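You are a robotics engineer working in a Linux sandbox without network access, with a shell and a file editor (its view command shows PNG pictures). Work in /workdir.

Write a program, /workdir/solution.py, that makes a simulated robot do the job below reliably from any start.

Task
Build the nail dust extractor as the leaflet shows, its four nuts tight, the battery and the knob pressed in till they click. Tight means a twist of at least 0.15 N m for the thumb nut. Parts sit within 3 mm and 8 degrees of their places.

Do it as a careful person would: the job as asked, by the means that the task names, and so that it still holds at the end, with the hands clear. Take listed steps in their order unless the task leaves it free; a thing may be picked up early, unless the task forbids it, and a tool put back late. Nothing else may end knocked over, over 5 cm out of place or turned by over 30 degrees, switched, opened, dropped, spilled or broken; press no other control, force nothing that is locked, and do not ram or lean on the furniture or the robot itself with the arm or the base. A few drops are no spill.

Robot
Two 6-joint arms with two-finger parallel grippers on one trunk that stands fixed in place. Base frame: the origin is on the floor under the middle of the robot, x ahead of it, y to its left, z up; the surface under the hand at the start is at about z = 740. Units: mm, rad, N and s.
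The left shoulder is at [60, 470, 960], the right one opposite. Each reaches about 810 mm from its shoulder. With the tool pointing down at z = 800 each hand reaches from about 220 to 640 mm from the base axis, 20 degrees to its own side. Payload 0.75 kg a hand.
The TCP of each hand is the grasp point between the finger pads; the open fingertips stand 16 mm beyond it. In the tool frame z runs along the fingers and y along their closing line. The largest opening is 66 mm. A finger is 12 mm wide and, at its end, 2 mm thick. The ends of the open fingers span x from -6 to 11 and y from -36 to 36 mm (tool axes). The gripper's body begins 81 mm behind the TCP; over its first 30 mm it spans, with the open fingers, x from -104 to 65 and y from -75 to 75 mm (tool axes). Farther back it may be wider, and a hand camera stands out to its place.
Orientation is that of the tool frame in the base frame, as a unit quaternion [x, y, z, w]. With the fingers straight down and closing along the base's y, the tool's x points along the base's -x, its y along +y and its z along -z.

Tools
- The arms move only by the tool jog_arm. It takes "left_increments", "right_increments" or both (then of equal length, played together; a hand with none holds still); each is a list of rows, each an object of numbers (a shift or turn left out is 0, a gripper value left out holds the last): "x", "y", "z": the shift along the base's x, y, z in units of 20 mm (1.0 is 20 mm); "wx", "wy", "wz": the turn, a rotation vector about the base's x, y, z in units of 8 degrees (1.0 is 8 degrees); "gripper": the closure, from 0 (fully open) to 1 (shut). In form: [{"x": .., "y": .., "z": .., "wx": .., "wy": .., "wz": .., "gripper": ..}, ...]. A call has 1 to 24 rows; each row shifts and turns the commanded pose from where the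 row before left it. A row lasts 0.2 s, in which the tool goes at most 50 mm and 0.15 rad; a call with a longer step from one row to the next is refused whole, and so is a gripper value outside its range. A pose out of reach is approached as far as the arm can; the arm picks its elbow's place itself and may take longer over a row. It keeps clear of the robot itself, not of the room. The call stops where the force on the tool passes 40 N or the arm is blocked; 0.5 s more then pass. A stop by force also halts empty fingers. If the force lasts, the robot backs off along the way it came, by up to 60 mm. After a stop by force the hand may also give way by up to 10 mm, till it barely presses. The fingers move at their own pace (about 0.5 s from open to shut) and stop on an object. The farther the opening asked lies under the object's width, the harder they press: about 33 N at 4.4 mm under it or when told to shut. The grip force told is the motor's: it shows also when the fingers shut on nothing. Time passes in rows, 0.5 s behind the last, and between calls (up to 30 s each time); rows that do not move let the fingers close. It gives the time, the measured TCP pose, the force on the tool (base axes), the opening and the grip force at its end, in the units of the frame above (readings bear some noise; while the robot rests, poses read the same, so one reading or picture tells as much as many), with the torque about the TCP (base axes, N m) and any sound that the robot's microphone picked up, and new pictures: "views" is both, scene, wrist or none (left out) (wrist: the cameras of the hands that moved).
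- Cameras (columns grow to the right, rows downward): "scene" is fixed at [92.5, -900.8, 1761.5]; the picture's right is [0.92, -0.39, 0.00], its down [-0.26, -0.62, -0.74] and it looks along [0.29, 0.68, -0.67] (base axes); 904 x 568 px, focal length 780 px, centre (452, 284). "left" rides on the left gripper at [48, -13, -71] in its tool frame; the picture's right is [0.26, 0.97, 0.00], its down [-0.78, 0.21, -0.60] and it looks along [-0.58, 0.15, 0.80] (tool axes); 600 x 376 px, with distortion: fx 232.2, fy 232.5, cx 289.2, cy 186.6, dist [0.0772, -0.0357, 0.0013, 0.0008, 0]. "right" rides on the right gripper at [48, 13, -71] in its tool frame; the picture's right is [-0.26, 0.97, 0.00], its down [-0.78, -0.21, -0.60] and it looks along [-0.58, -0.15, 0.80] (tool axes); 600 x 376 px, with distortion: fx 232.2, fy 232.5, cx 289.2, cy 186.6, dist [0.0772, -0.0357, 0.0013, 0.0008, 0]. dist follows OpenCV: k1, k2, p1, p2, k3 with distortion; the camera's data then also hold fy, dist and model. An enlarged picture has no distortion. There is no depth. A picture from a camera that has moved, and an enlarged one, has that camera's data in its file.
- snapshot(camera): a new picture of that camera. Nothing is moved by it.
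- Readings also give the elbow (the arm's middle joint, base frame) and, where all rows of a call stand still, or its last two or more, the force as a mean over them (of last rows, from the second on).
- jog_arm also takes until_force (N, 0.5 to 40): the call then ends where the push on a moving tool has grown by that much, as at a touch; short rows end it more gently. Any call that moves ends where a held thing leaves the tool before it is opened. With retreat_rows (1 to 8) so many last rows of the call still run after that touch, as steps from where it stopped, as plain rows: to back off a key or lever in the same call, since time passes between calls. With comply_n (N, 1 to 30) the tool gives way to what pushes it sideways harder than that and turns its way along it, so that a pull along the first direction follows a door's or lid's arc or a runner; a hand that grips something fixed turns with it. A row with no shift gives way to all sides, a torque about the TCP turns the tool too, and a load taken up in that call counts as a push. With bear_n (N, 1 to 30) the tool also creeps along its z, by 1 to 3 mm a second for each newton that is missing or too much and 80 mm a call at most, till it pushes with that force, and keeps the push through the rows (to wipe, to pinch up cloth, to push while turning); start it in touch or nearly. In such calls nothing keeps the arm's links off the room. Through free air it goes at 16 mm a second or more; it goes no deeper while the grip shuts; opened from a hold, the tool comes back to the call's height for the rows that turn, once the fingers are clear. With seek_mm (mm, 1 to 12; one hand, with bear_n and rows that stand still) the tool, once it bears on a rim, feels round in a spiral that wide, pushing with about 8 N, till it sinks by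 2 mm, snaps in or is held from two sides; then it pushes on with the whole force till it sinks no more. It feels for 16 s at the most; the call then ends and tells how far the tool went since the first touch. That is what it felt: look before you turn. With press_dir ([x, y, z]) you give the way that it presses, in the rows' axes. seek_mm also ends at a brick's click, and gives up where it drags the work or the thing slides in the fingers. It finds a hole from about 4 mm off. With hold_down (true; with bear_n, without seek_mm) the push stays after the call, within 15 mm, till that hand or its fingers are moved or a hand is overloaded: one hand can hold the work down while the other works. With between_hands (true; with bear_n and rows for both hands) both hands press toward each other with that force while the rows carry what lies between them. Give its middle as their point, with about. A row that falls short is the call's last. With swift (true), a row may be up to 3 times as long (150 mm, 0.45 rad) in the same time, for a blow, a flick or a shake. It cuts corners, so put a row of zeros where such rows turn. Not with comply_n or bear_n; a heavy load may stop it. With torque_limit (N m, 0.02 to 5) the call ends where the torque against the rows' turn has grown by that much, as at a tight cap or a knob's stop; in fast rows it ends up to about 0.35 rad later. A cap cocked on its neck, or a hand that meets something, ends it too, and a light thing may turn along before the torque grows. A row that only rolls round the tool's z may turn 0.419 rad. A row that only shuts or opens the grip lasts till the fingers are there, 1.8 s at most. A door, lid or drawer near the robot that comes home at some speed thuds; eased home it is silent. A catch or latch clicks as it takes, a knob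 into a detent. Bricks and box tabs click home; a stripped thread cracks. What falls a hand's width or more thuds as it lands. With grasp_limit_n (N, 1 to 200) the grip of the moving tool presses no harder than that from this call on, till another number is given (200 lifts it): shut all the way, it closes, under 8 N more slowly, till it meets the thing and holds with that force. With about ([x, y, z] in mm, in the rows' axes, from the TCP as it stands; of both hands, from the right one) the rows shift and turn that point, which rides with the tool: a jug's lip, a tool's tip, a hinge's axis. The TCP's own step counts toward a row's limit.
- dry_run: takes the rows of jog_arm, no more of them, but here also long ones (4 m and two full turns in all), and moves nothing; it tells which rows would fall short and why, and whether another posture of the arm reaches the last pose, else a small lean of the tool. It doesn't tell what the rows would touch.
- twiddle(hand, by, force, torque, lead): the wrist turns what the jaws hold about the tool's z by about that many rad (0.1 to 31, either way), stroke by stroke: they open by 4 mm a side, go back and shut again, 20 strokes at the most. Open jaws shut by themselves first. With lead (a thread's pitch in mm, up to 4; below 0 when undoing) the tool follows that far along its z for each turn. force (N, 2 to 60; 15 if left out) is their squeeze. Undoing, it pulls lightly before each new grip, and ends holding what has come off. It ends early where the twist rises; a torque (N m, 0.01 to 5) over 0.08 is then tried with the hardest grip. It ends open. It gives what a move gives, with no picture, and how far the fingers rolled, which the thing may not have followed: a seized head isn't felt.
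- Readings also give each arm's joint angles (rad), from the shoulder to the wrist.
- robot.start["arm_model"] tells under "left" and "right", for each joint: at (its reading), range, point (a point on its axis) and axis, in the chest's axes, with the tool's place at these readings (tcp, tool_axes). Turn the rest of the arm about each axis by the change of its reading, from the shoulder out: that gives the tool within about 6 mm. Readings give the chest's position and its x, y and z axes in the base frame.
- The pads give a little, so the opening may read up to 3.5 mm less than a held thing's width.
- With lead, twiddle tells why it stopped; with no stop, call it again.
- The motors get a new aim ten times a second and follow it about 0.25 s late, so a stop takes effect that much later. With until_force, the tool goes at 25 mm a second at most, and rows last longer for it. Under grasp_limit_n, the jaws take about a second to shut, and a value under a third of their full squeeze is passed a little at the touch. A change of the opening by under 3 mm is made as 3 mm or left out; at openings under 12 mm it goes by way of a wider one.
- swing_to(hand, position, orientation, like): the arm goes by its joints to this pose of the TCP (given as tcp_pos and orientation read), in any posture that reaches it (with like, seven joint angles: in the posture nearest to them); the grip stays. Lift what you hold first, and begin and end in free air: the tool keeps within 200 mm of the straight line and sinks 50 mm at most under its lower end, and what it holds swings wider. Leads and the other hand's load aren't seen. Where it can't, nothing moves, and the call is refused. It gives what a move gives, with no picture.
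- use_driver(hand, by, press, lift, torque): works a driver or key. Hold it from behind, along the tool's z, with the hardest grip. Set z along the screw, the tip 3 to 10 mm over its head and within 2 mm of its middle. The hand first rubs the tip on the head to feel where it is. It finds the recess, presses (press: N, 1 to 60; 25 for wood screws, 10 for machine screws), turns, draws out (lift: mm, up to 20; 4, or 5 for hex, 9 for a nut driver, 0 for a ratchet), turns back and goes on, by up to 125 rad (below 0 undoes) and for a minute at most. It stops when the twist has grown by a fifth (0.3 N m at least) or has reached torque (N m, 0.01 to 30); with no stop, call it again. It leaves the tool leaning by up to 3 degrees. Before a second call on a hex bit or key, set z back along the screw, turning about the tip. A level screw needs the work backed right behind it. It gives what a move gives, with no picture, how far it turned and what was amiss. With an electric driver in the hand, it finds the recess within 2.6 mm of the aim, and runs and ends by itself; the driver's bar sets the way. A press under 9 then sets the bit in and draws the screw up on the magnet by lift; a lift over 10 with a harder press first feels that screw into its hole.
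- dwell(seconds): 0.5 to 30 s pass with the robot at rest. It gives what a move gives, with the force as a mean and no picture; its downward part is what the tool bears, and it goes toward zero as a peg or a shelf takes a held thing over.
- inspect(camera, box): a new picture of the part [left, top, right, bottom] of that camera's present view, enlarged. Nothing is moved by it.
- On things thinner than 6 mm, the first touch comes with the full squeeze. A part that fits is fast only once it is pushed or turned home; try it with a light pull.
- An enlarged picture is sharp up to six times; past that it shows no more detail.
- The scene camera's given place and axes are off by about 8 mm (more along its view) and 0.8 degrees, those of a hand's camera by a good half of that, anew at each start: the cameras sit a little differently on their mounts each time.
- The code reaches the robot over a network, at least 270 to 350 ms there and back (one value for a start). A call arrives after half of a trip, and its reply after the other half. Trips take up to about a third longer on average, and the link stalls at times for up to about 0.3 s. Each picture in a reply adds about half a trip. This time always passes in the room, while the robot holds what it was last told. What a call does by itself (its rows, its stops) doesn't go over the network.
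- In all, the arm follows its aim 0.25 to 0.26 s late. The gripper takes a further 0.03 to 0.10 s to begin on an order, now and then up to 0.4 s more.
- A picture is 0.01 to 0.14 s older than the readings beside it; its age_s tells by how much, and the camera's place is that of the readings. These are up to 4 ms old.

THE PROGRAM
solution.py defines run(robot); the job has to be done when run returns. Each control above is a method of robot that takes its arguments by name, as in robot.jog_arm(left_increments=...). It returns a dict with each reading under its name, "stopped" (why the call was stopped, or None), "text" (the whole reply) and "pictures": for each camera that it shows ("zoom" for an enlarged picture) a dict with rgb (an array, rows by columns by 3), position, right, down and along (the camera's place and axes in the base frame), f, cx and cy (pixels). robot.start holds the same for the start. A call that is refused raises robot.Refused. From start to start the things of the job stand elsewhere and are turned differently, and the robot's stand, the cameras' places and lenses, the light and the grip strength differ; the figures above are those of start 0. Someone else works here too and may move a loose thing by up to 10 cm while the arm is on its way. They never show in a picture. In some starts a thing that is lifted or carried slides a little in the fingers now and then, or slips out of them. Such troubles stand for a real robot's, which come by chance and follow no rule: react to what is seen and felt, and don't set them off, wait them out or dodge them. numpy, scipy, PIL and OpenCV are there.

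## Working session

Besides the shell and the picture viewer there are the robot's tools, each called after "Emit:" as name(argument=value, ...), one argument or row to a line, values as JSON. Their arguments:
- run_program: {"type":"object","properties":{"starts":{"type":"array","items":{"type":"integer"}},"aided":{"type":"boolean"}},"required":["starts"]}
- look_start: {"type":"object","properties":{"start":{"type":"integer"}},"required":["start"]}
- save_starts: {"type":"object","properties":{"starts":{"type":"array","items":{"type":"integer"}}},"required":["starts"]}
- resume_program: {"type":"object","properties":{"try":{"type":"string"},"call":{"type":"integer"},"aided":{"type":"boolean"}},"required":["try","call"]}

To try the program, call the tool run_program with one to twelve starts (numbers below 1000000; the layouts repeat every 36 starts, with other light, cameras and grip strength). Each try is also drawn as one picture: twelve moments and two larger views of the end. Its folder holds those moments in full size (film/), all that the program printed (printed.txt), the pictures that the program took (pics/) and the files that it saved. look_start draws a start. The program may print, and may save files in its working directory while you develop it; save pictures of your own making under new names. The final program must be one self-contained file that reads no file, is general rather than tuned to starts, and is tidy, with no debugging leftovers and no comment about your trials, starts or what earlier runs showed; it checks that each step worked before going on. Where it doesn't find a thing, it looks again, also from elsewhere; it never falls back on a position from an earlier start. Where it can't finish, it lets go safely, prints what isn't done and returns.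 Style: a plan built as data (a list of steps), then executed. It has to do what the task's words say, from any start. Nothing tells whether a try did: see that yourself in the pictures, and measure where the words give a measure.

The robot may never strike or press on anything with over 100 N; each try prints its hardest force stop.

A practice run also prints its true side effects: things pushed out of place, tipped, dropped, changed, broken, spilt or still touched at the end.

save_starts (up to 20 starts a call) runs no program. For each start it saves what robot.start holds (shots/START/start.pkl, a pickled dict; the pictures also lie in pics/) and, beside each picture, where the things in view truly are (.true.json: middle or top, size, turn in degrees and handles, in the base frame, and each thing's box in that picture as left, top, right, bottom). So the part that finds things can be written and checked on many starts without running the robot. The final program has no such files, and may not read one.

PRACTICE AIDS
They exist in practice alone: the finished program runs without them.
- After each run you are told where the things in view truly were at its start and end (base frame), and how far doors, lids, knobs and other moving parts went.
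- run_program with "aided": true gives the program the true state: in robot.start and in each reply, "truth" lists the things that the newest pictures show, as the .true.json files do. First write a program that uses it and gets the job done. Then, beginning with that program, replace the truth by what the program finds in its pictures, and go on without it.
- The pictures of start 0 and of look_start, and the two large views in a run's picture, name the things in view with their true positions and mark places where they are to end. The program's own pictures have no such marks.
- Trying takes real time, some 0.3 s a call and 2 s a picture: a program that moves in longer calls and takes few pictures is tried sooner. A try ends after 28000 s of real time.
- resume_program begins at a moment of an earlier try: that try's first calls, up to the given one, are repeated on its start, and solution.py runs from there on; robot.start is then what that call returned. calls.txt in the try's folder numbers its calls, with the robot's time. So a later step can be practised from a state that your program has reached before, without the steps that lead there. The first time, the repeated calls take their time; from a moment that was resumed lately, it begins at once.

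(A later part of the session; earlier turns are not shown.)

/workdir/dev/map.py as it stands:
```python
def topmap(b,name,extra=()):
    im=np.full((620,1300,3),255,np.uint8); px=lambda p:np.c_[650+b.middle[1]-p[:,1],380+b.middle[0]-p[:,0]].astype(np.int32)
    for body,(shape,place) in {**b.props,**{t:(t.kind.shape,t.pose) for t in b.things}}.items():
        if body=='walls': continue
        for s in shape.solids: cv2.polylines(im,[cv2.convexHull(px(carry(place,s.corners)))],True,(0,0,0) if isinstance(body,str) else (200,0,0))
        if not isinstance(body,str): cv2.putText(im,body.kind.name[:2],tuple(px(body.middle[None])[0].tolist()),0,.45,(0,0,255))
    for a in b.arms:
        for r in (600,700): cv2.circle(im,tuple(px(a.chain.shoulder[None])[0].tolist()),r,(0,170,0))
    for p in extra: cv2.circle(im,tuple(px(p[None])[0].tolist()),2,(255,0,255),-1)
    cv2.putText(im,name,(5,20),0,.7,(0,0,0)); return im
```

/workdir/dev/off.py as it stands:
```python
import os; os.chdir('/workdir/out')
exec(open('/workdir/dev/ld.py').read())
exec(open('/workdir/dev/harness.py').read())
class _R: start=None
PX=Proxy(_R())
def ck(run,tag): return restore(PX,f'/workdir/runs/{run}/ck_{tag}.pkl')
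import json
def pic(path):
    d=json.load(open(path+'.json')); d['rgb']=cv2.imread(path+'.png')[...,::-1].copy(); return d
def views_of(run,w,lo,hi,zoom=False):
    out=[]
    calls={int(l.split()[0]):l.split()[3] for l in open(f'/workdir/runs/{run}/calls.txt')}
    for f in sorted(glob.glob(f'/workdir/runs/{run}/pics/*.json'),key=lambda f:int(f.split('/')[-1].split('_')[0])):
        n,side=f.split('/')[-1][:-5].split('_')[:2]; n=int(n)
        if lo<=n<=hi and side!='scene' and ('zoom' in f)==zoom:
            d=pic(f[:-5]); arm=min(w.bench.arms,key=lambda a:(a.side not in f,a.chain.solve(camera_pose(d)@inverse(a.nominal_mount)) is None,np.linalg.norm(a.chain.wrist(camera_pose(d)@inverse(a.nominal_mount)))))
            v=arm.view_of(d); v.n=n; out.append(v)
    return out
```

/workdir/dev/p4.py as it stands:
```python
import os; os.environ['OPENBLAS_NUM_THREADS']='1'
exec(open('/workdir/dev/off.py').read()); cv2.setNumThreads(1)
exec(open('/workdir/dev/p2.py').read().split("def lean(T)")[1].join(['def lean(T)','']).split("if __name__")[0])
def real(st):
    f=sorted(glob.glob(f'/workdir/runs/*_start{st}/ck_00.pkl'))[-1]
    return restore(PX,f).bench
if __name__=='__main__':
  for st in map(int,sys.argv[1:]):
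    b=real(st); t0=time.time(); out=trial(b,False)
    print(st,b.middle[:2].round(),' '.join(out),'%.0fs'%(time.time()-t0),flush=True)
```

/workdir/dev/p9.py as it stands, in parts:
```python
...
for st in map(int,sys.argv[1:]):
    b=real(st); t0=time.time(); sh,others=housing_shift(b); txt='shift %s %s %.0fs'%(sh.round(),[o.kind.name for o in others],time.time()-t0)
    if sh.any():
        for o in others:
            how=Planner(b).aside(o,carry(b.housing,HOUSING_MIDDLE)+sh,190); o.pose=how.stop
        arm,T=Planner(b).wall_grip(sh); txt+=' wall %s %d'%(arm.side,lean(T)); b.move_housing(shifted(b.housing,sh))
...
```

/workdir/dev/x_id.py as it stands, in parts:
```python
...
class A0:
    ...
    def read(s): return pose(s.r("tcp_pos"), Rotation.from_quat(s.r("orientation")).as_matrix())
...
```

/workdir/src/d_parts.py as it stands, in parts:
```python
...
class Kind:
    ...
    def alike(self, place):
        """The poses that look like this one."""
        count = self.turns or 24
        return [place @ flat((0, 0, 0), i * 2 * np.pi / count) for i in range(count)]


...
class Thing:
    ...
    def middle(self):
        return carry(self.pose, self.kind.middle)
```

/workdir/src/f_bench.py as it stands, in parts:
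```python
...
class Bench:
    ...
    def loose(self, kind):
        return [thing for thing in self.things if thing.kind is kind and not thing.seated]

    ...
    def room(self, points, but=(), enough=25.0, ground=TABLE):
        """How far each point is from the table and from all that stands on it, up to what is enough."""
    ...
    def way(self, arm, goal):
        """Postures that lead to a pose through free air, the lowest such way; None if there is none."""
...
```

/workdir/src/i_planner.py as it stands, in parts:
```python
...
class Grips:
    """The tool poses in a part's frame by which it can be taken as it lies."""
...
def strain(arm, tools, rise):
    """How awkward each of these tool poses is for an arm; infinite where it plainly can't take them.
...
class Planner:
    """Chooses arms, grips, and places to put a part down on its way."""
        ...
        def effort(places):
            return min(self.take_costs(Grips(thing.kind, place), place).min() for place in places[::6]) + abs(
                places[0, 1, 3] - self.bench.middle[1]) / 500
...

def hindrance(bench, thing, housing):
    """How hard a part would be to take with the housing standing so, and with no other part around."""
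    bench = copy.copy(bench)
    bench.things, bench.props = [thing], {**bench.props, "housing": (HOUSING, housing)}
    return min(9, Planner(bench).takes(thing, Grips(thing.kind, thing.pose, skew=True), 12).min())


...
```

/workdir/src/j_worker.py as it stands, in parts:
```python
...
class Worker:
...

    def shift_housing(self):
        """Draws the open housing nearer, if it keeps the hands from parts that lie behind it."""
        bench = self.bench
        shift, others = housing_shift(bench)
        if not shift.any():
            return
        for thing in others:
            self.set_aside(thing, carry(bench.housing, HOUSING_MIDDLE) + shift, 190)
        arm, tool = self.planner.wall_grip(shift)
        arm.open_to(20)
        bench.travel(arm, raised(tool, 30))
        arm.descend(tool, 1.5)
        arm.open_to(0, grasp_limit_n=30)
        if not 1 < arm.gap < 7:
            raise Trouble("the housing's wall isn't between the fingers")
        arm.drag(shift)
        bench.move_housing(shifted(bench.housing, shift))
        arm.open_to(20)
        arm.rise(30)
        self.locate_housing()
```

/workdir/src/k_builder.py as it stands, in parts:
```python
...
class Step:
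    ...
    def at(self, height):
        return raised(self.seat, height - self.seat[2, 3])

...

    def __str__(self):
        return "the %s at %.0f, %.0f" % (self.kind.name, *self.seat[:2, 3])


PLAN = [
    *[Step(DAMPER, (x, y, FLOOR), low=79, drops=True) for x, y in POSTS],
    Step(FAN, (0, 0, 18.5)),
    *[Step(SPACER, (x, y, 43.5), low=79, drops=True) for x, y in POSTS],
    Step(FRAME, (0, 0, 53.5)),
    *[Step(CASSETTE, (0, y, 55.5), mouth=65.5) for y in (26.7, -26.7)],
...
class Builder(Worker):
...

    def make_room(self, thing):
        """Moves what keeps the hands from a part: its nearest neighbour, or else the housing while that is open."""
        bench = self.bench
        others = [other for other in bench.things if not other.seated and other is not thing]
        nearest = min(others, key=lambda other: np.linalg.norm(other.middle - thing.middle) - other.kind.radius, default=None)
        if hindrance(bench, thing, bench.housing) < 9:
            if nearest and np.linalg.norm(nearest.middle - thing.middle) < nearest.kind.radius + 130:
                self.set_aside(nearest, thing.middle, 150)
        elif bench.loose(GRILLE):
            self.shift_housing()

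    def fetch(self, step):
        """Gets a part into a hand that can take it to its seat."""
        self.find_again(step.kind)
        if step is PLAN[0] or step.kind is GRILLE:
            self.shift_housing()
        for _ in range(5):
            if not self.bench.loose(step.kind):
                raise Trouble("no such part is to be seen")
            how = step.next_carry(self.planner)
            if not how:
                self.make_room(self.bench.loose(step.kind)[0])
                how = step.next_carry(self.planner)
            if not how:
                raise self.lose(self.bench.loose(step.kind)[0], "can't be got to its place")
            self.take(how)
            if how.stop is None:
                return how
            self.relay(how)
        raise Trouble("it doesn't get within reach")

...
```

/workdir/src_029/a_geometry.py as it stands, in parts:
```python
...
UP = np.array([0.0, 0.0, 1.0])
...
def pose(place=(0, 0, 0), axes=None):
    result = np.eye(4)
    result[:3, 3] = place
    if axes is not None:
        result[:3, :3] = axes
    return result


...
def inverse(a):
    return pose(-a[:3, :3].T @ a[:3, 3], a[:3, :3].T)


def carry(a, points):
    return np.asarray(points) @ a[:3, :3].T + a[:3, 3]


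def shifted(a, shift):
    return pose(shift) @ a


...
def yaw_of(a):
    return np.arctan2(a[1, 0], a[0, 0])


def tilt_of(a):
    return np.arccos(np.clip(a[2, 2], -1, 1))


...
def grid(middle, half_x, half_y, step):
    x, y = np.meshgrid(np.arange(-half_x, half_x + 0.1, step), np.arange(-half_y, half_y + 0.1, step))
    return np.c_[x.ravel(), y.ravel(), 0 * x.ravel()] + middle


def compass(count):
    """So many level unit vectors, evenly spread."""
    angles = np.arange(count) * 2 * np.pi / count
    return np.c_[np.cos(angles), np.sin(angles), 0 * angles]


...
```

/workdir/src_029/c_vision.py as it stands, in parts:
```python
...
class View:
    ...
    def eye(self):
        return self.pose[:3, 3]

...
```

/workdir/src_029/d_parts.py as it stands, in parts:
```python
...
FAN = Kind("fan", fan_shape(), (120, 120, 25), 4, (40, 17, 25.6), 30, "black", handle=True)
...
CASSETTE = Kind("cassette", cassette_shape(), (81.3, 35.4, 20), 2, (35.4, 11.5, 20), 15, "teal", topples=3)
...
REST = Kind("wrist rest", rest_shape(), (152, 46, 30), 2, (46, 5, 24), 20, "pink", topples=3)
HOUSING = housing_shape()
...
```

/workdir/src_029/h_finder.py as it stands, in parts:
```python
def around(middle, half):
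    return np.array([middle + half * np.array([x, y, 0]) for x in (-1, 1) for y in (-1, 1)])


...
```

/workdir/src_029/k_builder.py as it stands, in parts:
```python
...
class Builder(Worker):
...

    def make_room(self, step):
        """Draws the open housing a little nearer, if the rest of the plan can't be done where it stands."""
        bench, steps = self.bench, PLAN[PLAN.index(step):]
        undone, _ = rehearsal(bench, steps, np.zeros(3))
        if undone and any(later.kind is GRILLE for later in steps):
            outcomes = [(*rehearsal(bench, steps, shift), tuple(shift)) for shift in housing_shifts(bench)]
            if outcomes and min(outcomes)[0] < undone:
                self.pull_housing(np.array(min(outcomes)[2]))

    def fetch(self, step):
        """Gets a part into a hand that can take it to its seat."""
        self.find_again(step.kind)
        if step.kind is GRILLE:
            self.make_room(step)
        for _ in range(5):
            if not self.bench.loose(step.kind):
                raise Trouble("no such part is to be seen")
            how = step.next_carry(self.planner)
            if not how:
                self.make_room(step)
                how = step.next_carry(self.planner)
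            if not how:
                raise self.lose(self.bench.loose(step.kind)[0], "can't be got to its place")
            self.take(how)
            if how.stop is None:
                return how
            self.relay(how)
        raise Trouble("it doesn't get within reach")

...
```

```bash
cd /workdir && python - <<'EOF'
p='src/i_planner.py'
s=open(p).read()
a=s.index('def hindrance(')
s=s[:a]+'''def hindrance(bench, thing, housing, kinds=()):
    """How hard a part would be to take with the housing standing so, and with only these kinds of other parts around."""
    bench = copy.copy(bench)
    bench.things = [other for other in bench.things if other is thing or other.kind in kinds and not other.seated]
    bench.props = {**bench.props, "housing": (HOUSING, housing)}
    return min(9, Planner(bench).takes(thing, Grips(thing.kind, thing.pose, skew=True), 12).min())


def housing_shift(bench, steps):
    """The move towards the robot that best frees the parts behind the housing and brings these steps' seats within reach.

    It comes with the parts that are in its way.
    """
    def gap(thing, housing):
        return np.abs(carry(inverse(housing), carry(thing.pose, thing.kind.skin)) - HOUSING_MIDDLE)[:, :2].max(1).min() - 108

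    def efforts(housing):
        takes = [hindrance(bench, thing, housing, kinds[kinds.index(thing.kind):]) for thing in near
                 if thing.middle[0] > bench.middle[0] and thing.kind in kinds]
        return np.maximum(np.array(takes + [step.effort(bench, housing) for step in steps]) - 2, 0).sum()

    kinds = [step.kind for step in steps]
    near = [thing for thing in bench.things if not thing.seated and gap(thing, bench.housing) < 140]
    best, foot = (efforts(bench.housing), np.zeros(3), []), grid(HOUSING_MIDDLE + 3 * UP, 108, 108, 6)
    for length, direction in itertools.product(range(25, 101, 15), compass(30)[13:18]):
        housing = shifted(bench.housing, length * direction)
        others = [thing for thing in near if gap(thing, housing) < min(35, gap(thing, bench.housing) - 8)]
        cost = 1 + length / 60 + 0.6 * len(others)
        if (cost < best[0] and carry(housing, HOUSING_MIDDLE)[0] > bench.middle[0] - 102
                and bench.room(carry(housing, foot), ["housing", *bench.things], 8, 0).min() > 5):
            best = min(best, (cost + efforts(housing), length * direction, others), key=lambda option: option[0])
    return best[1:]
'''
open(p,'w').write(s)
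p='src/j_worker.py'
s=open(p).read()
s=s.replace('''    def shift_housing(self):
        """Draws the open housing nearer, if it keeps the hands from parts that lie behind it."""
        bench = self.bench
        shift, others = housing_shift(bench)''','''    def shift_housing(self, steps):
        """Draws the open housing nearer, if these steps need that."""
        bench = self.bench
        shift, others = housing_shift(bench, steps)''')
open(p,'w').write(s)
p='src/k_builder.py'
s=open(p).read()
s=s.replace('''    def __str__(self):''','''    def effort(self, bench, housing):
        """How awkward the seat is for the hands with the housing standing so."""
        grips = Grips(self.kind, np.eye(4))
        puts = np.array(self.kind.alike(housing @ self.at(self.low)))[:2, None] @ grips.poses
        return min(9, *((strain(arm, puts, self.rise) + grips.costs).min() for arm in bench.arms))

    def __str__(self):''')
s=s.replace("def make_room(self, thing):","def make_room(self, step):").replace('''        bench = self.bench
        others = [other for other in bench.things if not other.seated and other is not thing]''','''        bench = self.bench
        thing = bench.loose(step.kind)[0]
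        others = [other for other in bench.things if not other.seated and other is not thing]''')
s=s.replace("self.make_room(self.bench.loose(step.kind)[0])","self.make_room(step)").replace("self.shift_housing()","self.shift_housing(PLAN[PLAN.index(step):])")
open(p,'w').write(s)
EOF
sed -i 's/housing_shift(b)/housing_shift(b,PLAN)/; s/; o.pose=how.stop/\n            if how: o.pose=how.stop\n            else: txt+=" NOASIDE%s"%o.middle/' dev/p9.py
(python dev/p9.py 25 1 3 7 10 0 5 > out/p9a.txt 2>&1 &); timeout 570 python dev/p9.py 16 27 26 28 22 19 15; sleep 20; cat out/p9a.txt
```

```text
16 [502.  42.] shift [-70.   0.   0.] ['damper', 'damper', 'spacer'] 2s wall left 0 cR26/35 wR40/40 7s
27 [478.  -4.] shift [-64.  28.   0.] ['nut', 'nut', 'nut'] 2s wall left 0  5s
26 [523.  12.] shift [-24.   5.   0.] ['nut', 'spacer'] 0s wall left 0 cFAIL[ 116. -389.] wFAIL[-124. -351.] 5s
28 [507. 151.] shift [0. 0. 0.] [] 0s cR12/12*>L5/5 cR0/0>L5/5 gL50/50>L0/0 bR0/0>L20/20 wR0/0>L15/15 8s
22 [466.  98.] shift [0. 0. 0.] [] 0s cR33/33*>L15/15 cR15/15>L15/15 gR35/35 wR0/0>L10/10 14s
19 [512.  49.] shift [0. 0. 0.] [] 0s cR0/0>L20/20 cR0/0>L20/20 wR6/0>L35/35 17s
15 [464. 206.] shift [0. 0. 0.] [] 0s cR10/10>L0/0 cR0/0>L0/0 bR1/0>L0/0 7s
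25 [491.   0.] shift [-100.    0.    0.] ['nut', 'spacer'] 4s wall right 0 dL45/45>L0/0 cR14/14*>R0/0 3s
1 [468.  -2.] shift [-24.  -5.   0.] ['nut', 'spacer'] 1s wall right 0  3s
3 [460.  54.] shift [-25.   0.   0.] ['nut', 'spacer', 'spacer'] 1s wall left 0 cR25/25>L20/20 wR0/0>L20/20 9s
7 [459.  -1.] shift [-24.   5.   0.] ['nut'] 1s wall left 0 dL15/17>L40/24>L5/5 6s
10 [502.  -0.] shift [0. 0. 0.] [] 0s dL5/5>R20/20 fFAIL[  2. 499.] sL10/10>R20/20 fL35/35 kR0/0>L20/20 bR10/10>L0/0 15s
0 [509. 161.] shift [0. 0. 0.] [] 0s cR19/24*>L25/25 cR0/0>L25/25 gL50/50>L0/0 bR3/0>L20/20 7s
5 [510.  48.] shift [0. 0. 0.] [] 0s cR30/30>L30/30 cR35/35 wR0/0>L35/35 23s
```

```bash
cd /workdir && cat > /tmp/a.py <<'EOF'
exec(open('/workdir/dev/p4.py').read().rsplit("if __name__",1)[0])
exec(open('/workdir/dev/map.py').read())
ims=[topmap(real(st),str(st)) for st in (26,10)]
cv2.imwrite('/workdir/out/map3.png',np.vstack(ims))
for st in (26,10):
  b=real(st)
  for t in b.things:
    if t.kind in(REST,CASSETTE,FAN): print(st,t.kind.name,t.pose[:3,3],np.degrees([tilt_of(t.pose),yaw_of(t.pose)]),Planner(b).takes(t,Grips(t.kind,t.pose,True),12).min(1))
  for sh in (0,-25,-40,-55): print(sh,[round(s.effort(b,shifted(b.housing,[sh,0,0])),1) for s in PLAN])
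EOF
python /tmp/a.py
```

```text
26 wrist rest [ 399.1 -339.1  748. ] [ 0.  89.6] [inf 0.2]
26 cassette [ 639.5 -377.5  750.9] [ 0.  98.1] [inf 0.5]
26 cassette [ 330.8 -233.5  739.8] [ 0.  78.2] [inf 0.1]
26 fan [595.  412.  744.8] [ 0.  12.9] [ 0. inf]
0 [np.float64(0.5), np.float64(1.2), np.float64(0.0), np.float64(0.3), np.float64(0.4), np.float64(0.5), np.float64(1.2), np.float64(0.0), np.float64(0.3), np.float64(0.7), np.float64(0.4), np.float64(1.1), np.float64(0.4), np.float64(0.5), np.float64(1.2), np.float64(0.0), np.float64(0.3), np.float64(0.0), np.float64(1.0), np.float64(7.0)]
-25 [np.float64(0.3), np.float64(0.9), np.float64(0.0), np.float64(0.2), np.float64(0.2), np.float64(0.3), np.float64(0.9), np.float64(0.0), np.float64(0.2), np.float64(0.5), np.float64(0.2), np.float64(0.8), np.float64(0.3), np.float64(0.3), np.float64(0.9), np.float64(0.0), np.float64(0.2), np.float64(0.0), np.float64(0.7), np.float64(3.1)]
-40 [np.float64(0.2), np.float64(0.7), np.float64(0.0), np.float64(0.1), np.float64(0.2), np.float64(0.2), np.float64(0.7), np.float64(0.0), np.float64(0.1), np.float64(0.3), np.float64(0.2), np.float64(0.6), np.float64(0.2), np.float64(0.2), np.float64(0.7), np.float64(0.0), np.float64(0.1), np.float64(0.0), np.float64(0.5), np.float64(2.4)]
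-55 [np.float64(0.1), np.float64(0.6), np.float64(0.0), np.float64(0.1), np.float64(0.1), np.float64(0.1), np.float64(0.6), np.float64(0.0), np.float64(0.1), np.float64(0.2), np.float64(0.1), np.float64(0.5), np.float64(0.1), np.float64(0.1), np.float64(0.6), np.float64(0.0), np.float64(0.1), np.float64(0.0), np.float64(0.4), np.float64(1.9)]
10 wrist rest [ 346.7 -339.9  746.1] [ 0.  90.8] [inf 0.2]
10 cassette [ 617.  -386.9  743.3] [  7.6 173.5] [inf 0.1]
10 cassette [ 484.9 -493.4  738.3] [  3.1 144.5] [inf 0.2]
10 fan [504.2 498.  743.6] [  4.3 103. ] [ 0. inf]
0 [np.float64(0.1), np.float64(0.4), np.float64(0.9), np.float64(1.4), np.float64(0.7), np.float64(0.1), np.float64(0.4), np.float64(0.9), np.float64(1.4), np.float64(1.3), np.float64(0.8), np.float64(1.8), np.float64(0.8), np.float64(0.1), np.float64(0.4), np.float64(0.9), np.float64(1.5), np.float64(0.7), np.float64(0.1), np.float64(0.2)]
-25 [np.float64(0.0), np.float64(0.2), np.float64(0.6), np.float64(1.1), np.float64(0.5), np.float64(0.0), np.float64(0.2), np.float64(0.6), np.float64(1.1), np.float64(0.9), np.float64(0.6), np.float64(1.4), np.float64(0.6), np.float64(0.0), np.float64(0.2), np.float64(0.6), np.float64(1.1), np.float64(0.5), np.float64(0.1), np.float64(0.1)]
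-40 [np.float64(0.0), np.float64(0.2), np.float64(0.4), np.float64(0.9), np.float64(0.4), np.float64(0.0), np.float64(0.2), np.float64(0.4), np.float64(0.9), np.float64(0.8), np.float64(0.4), np.float64(1.2), np.float64(0.4), np.float64(0.0), np.float64(0.2), np.float64(0.4), np.float64(0.9), np.float64(0.4), np.float64(0.1), np.float64(0.0)]
-55 [np.float64(0.0), np.float64(0.1), np.float64(0.4), np.float64(0.8), np.float64(0.3), np.float64(0.0), np.float64(0.1), np.float64(0.4), np.float64(0.8), np.float64(0.6), np.float64(0.3), np.float64(1.0), np.float64(0.4), np.float64(0.0), np.float64(0.1), np.float64(0.4), np.float64(0.8), np.float64(0.3), np.float64(0.1), np.float64(0.0)]
```

View /workdir/out/map3.png

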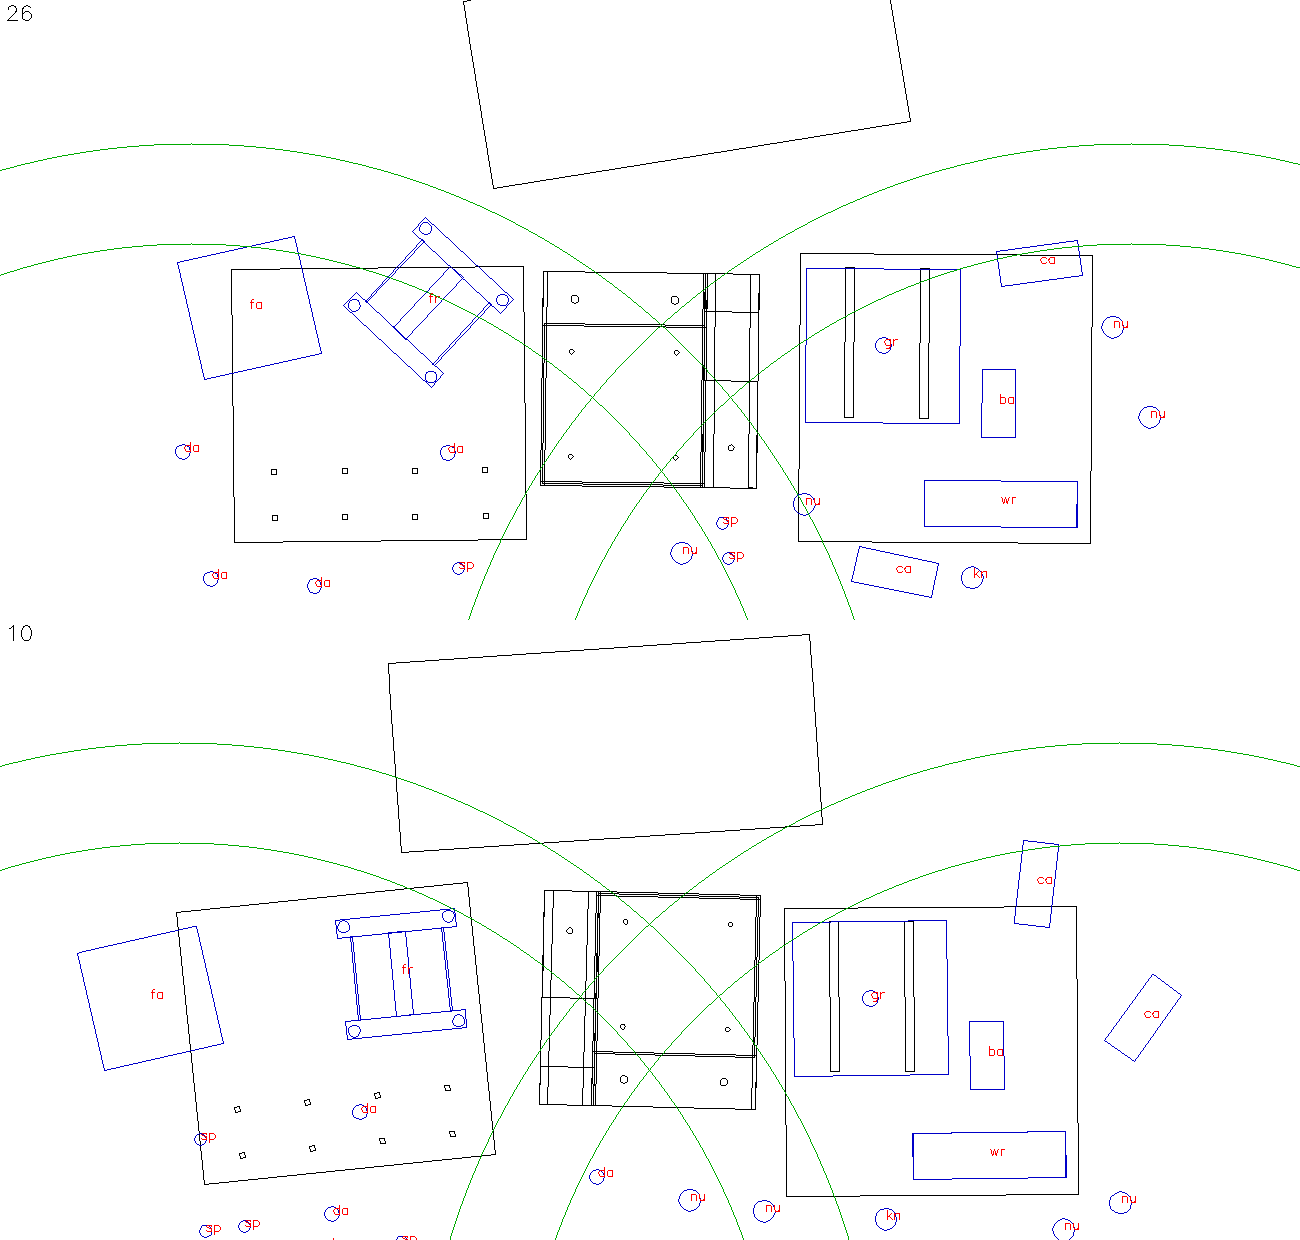

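```bash
cd /workdir && wc -l src/*.py dev/*.py && cat dev/build.py
```

```text
   171 src/a_geometry.py
   286 src/b_arm.py
   297 src/c_vision.py
   224 src/d_parts.py
    70 src/e_calibration.py
   143 src/f_bench.py
   136 src/g_survey.py
   163 src/h_finder.py
   349 src/i_planner.py
   193 src/j_worker.py
   254 src/k_builder.py
     6 dev/a1.py
    19 dev/a2.py
     3 dev/a3.py
    10 dev/a4.py
     5 dev/a5.py
    17 dev/a6.py
    22 dev/a7.py
    11 dev/a8.py
    23 dev/a9.py
    26 dev/b1.py
    49 dev/base0.py
     4 dev/build.py
    20 dev/c1.py
    26 dev/c2.py
    38 dev/c3.py
    15 dev/c4.py
     6 dev/cl.py
    12 dev/col.py
    23 dev/e1.py
     9 dev/e2.py
    11 dev/f3.py
    15 dev/fr.py
     9 dev/fr2.py
    13 dev/g1.py
    10 dev/g2.py
    71 dev/harness.py
    12 dev/i1.py
    20 dev/i2.py
    13 dev/k1.py
    10 dev/k2.py
    20 dev/k3.py
    10 dev/l2.py
    25 dev/lay.py
    31 dev/ld.py
     9 dev/m1.py
    38 dev/m2.py
    20 dev/m3.py
    42 dev/m4.py
    17 dev/m5.py
    57 dev/m6.py
    59 dev/m7.py
    10 dev/map.py
    12 dev/mont.py
    11 dev/n1.py
    12 dev/n2.py
    18 dev/off.py
    36 dev/p1.py
    38 dev/p2.py
    12 dev/p3.py
    10 dev/p4.py
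    32 dev/p5.py
    12 dev/p6.py
     6 dev/p7.py
    22 dev/p8.py
    11 dev/p9.py
    36 dev/pf.py
    22 dev/plot.py
    13 dev/r1.py
    14 dev/r2.py
    19 dev/r3.py
    18 dev/rect.py
    10 dev/s1.py
    23 dev/s2.py
    10 dev/s3.py
    15 dev/s4.py
    13 dev/s5.py
    26 dev/tri.py
     8 dev/v1.py
   105 dev/vis0.py
    15 dev/w1.py
     9 dev/w2.py
     6 dev/w3.py
    94 dev/x_close.py
     7 dev/x_full.py
    46 dev/x_id.py
    45 dev/x_log.py
    18 dev/x_put.py
    25 dev/x_survey.py
    17 dev/x_sv.py
    26 dev/x_t1.py
    26 dev/x_t2.py
    18 dev/x_t3.py
    24 dev/x_t4.py
    36 dev/x_t5.py
    26 dev/x_t6.py
    26 dev/x_t7.py
    18 dev/x_t8.py
    11 dev/x_t9.py
  4209 total
import sys,glob
s=''.join(open(f).read() for f in sorted(glob.glob('/workdir/src/*.py')))
for f in sys.argv[1:]: s+='\n\n'+open(f'/workdir/dev/{f}.py').read()
compile(s,'solution.py','exec'); open('/workdir/solution.py','w').write(s)
```

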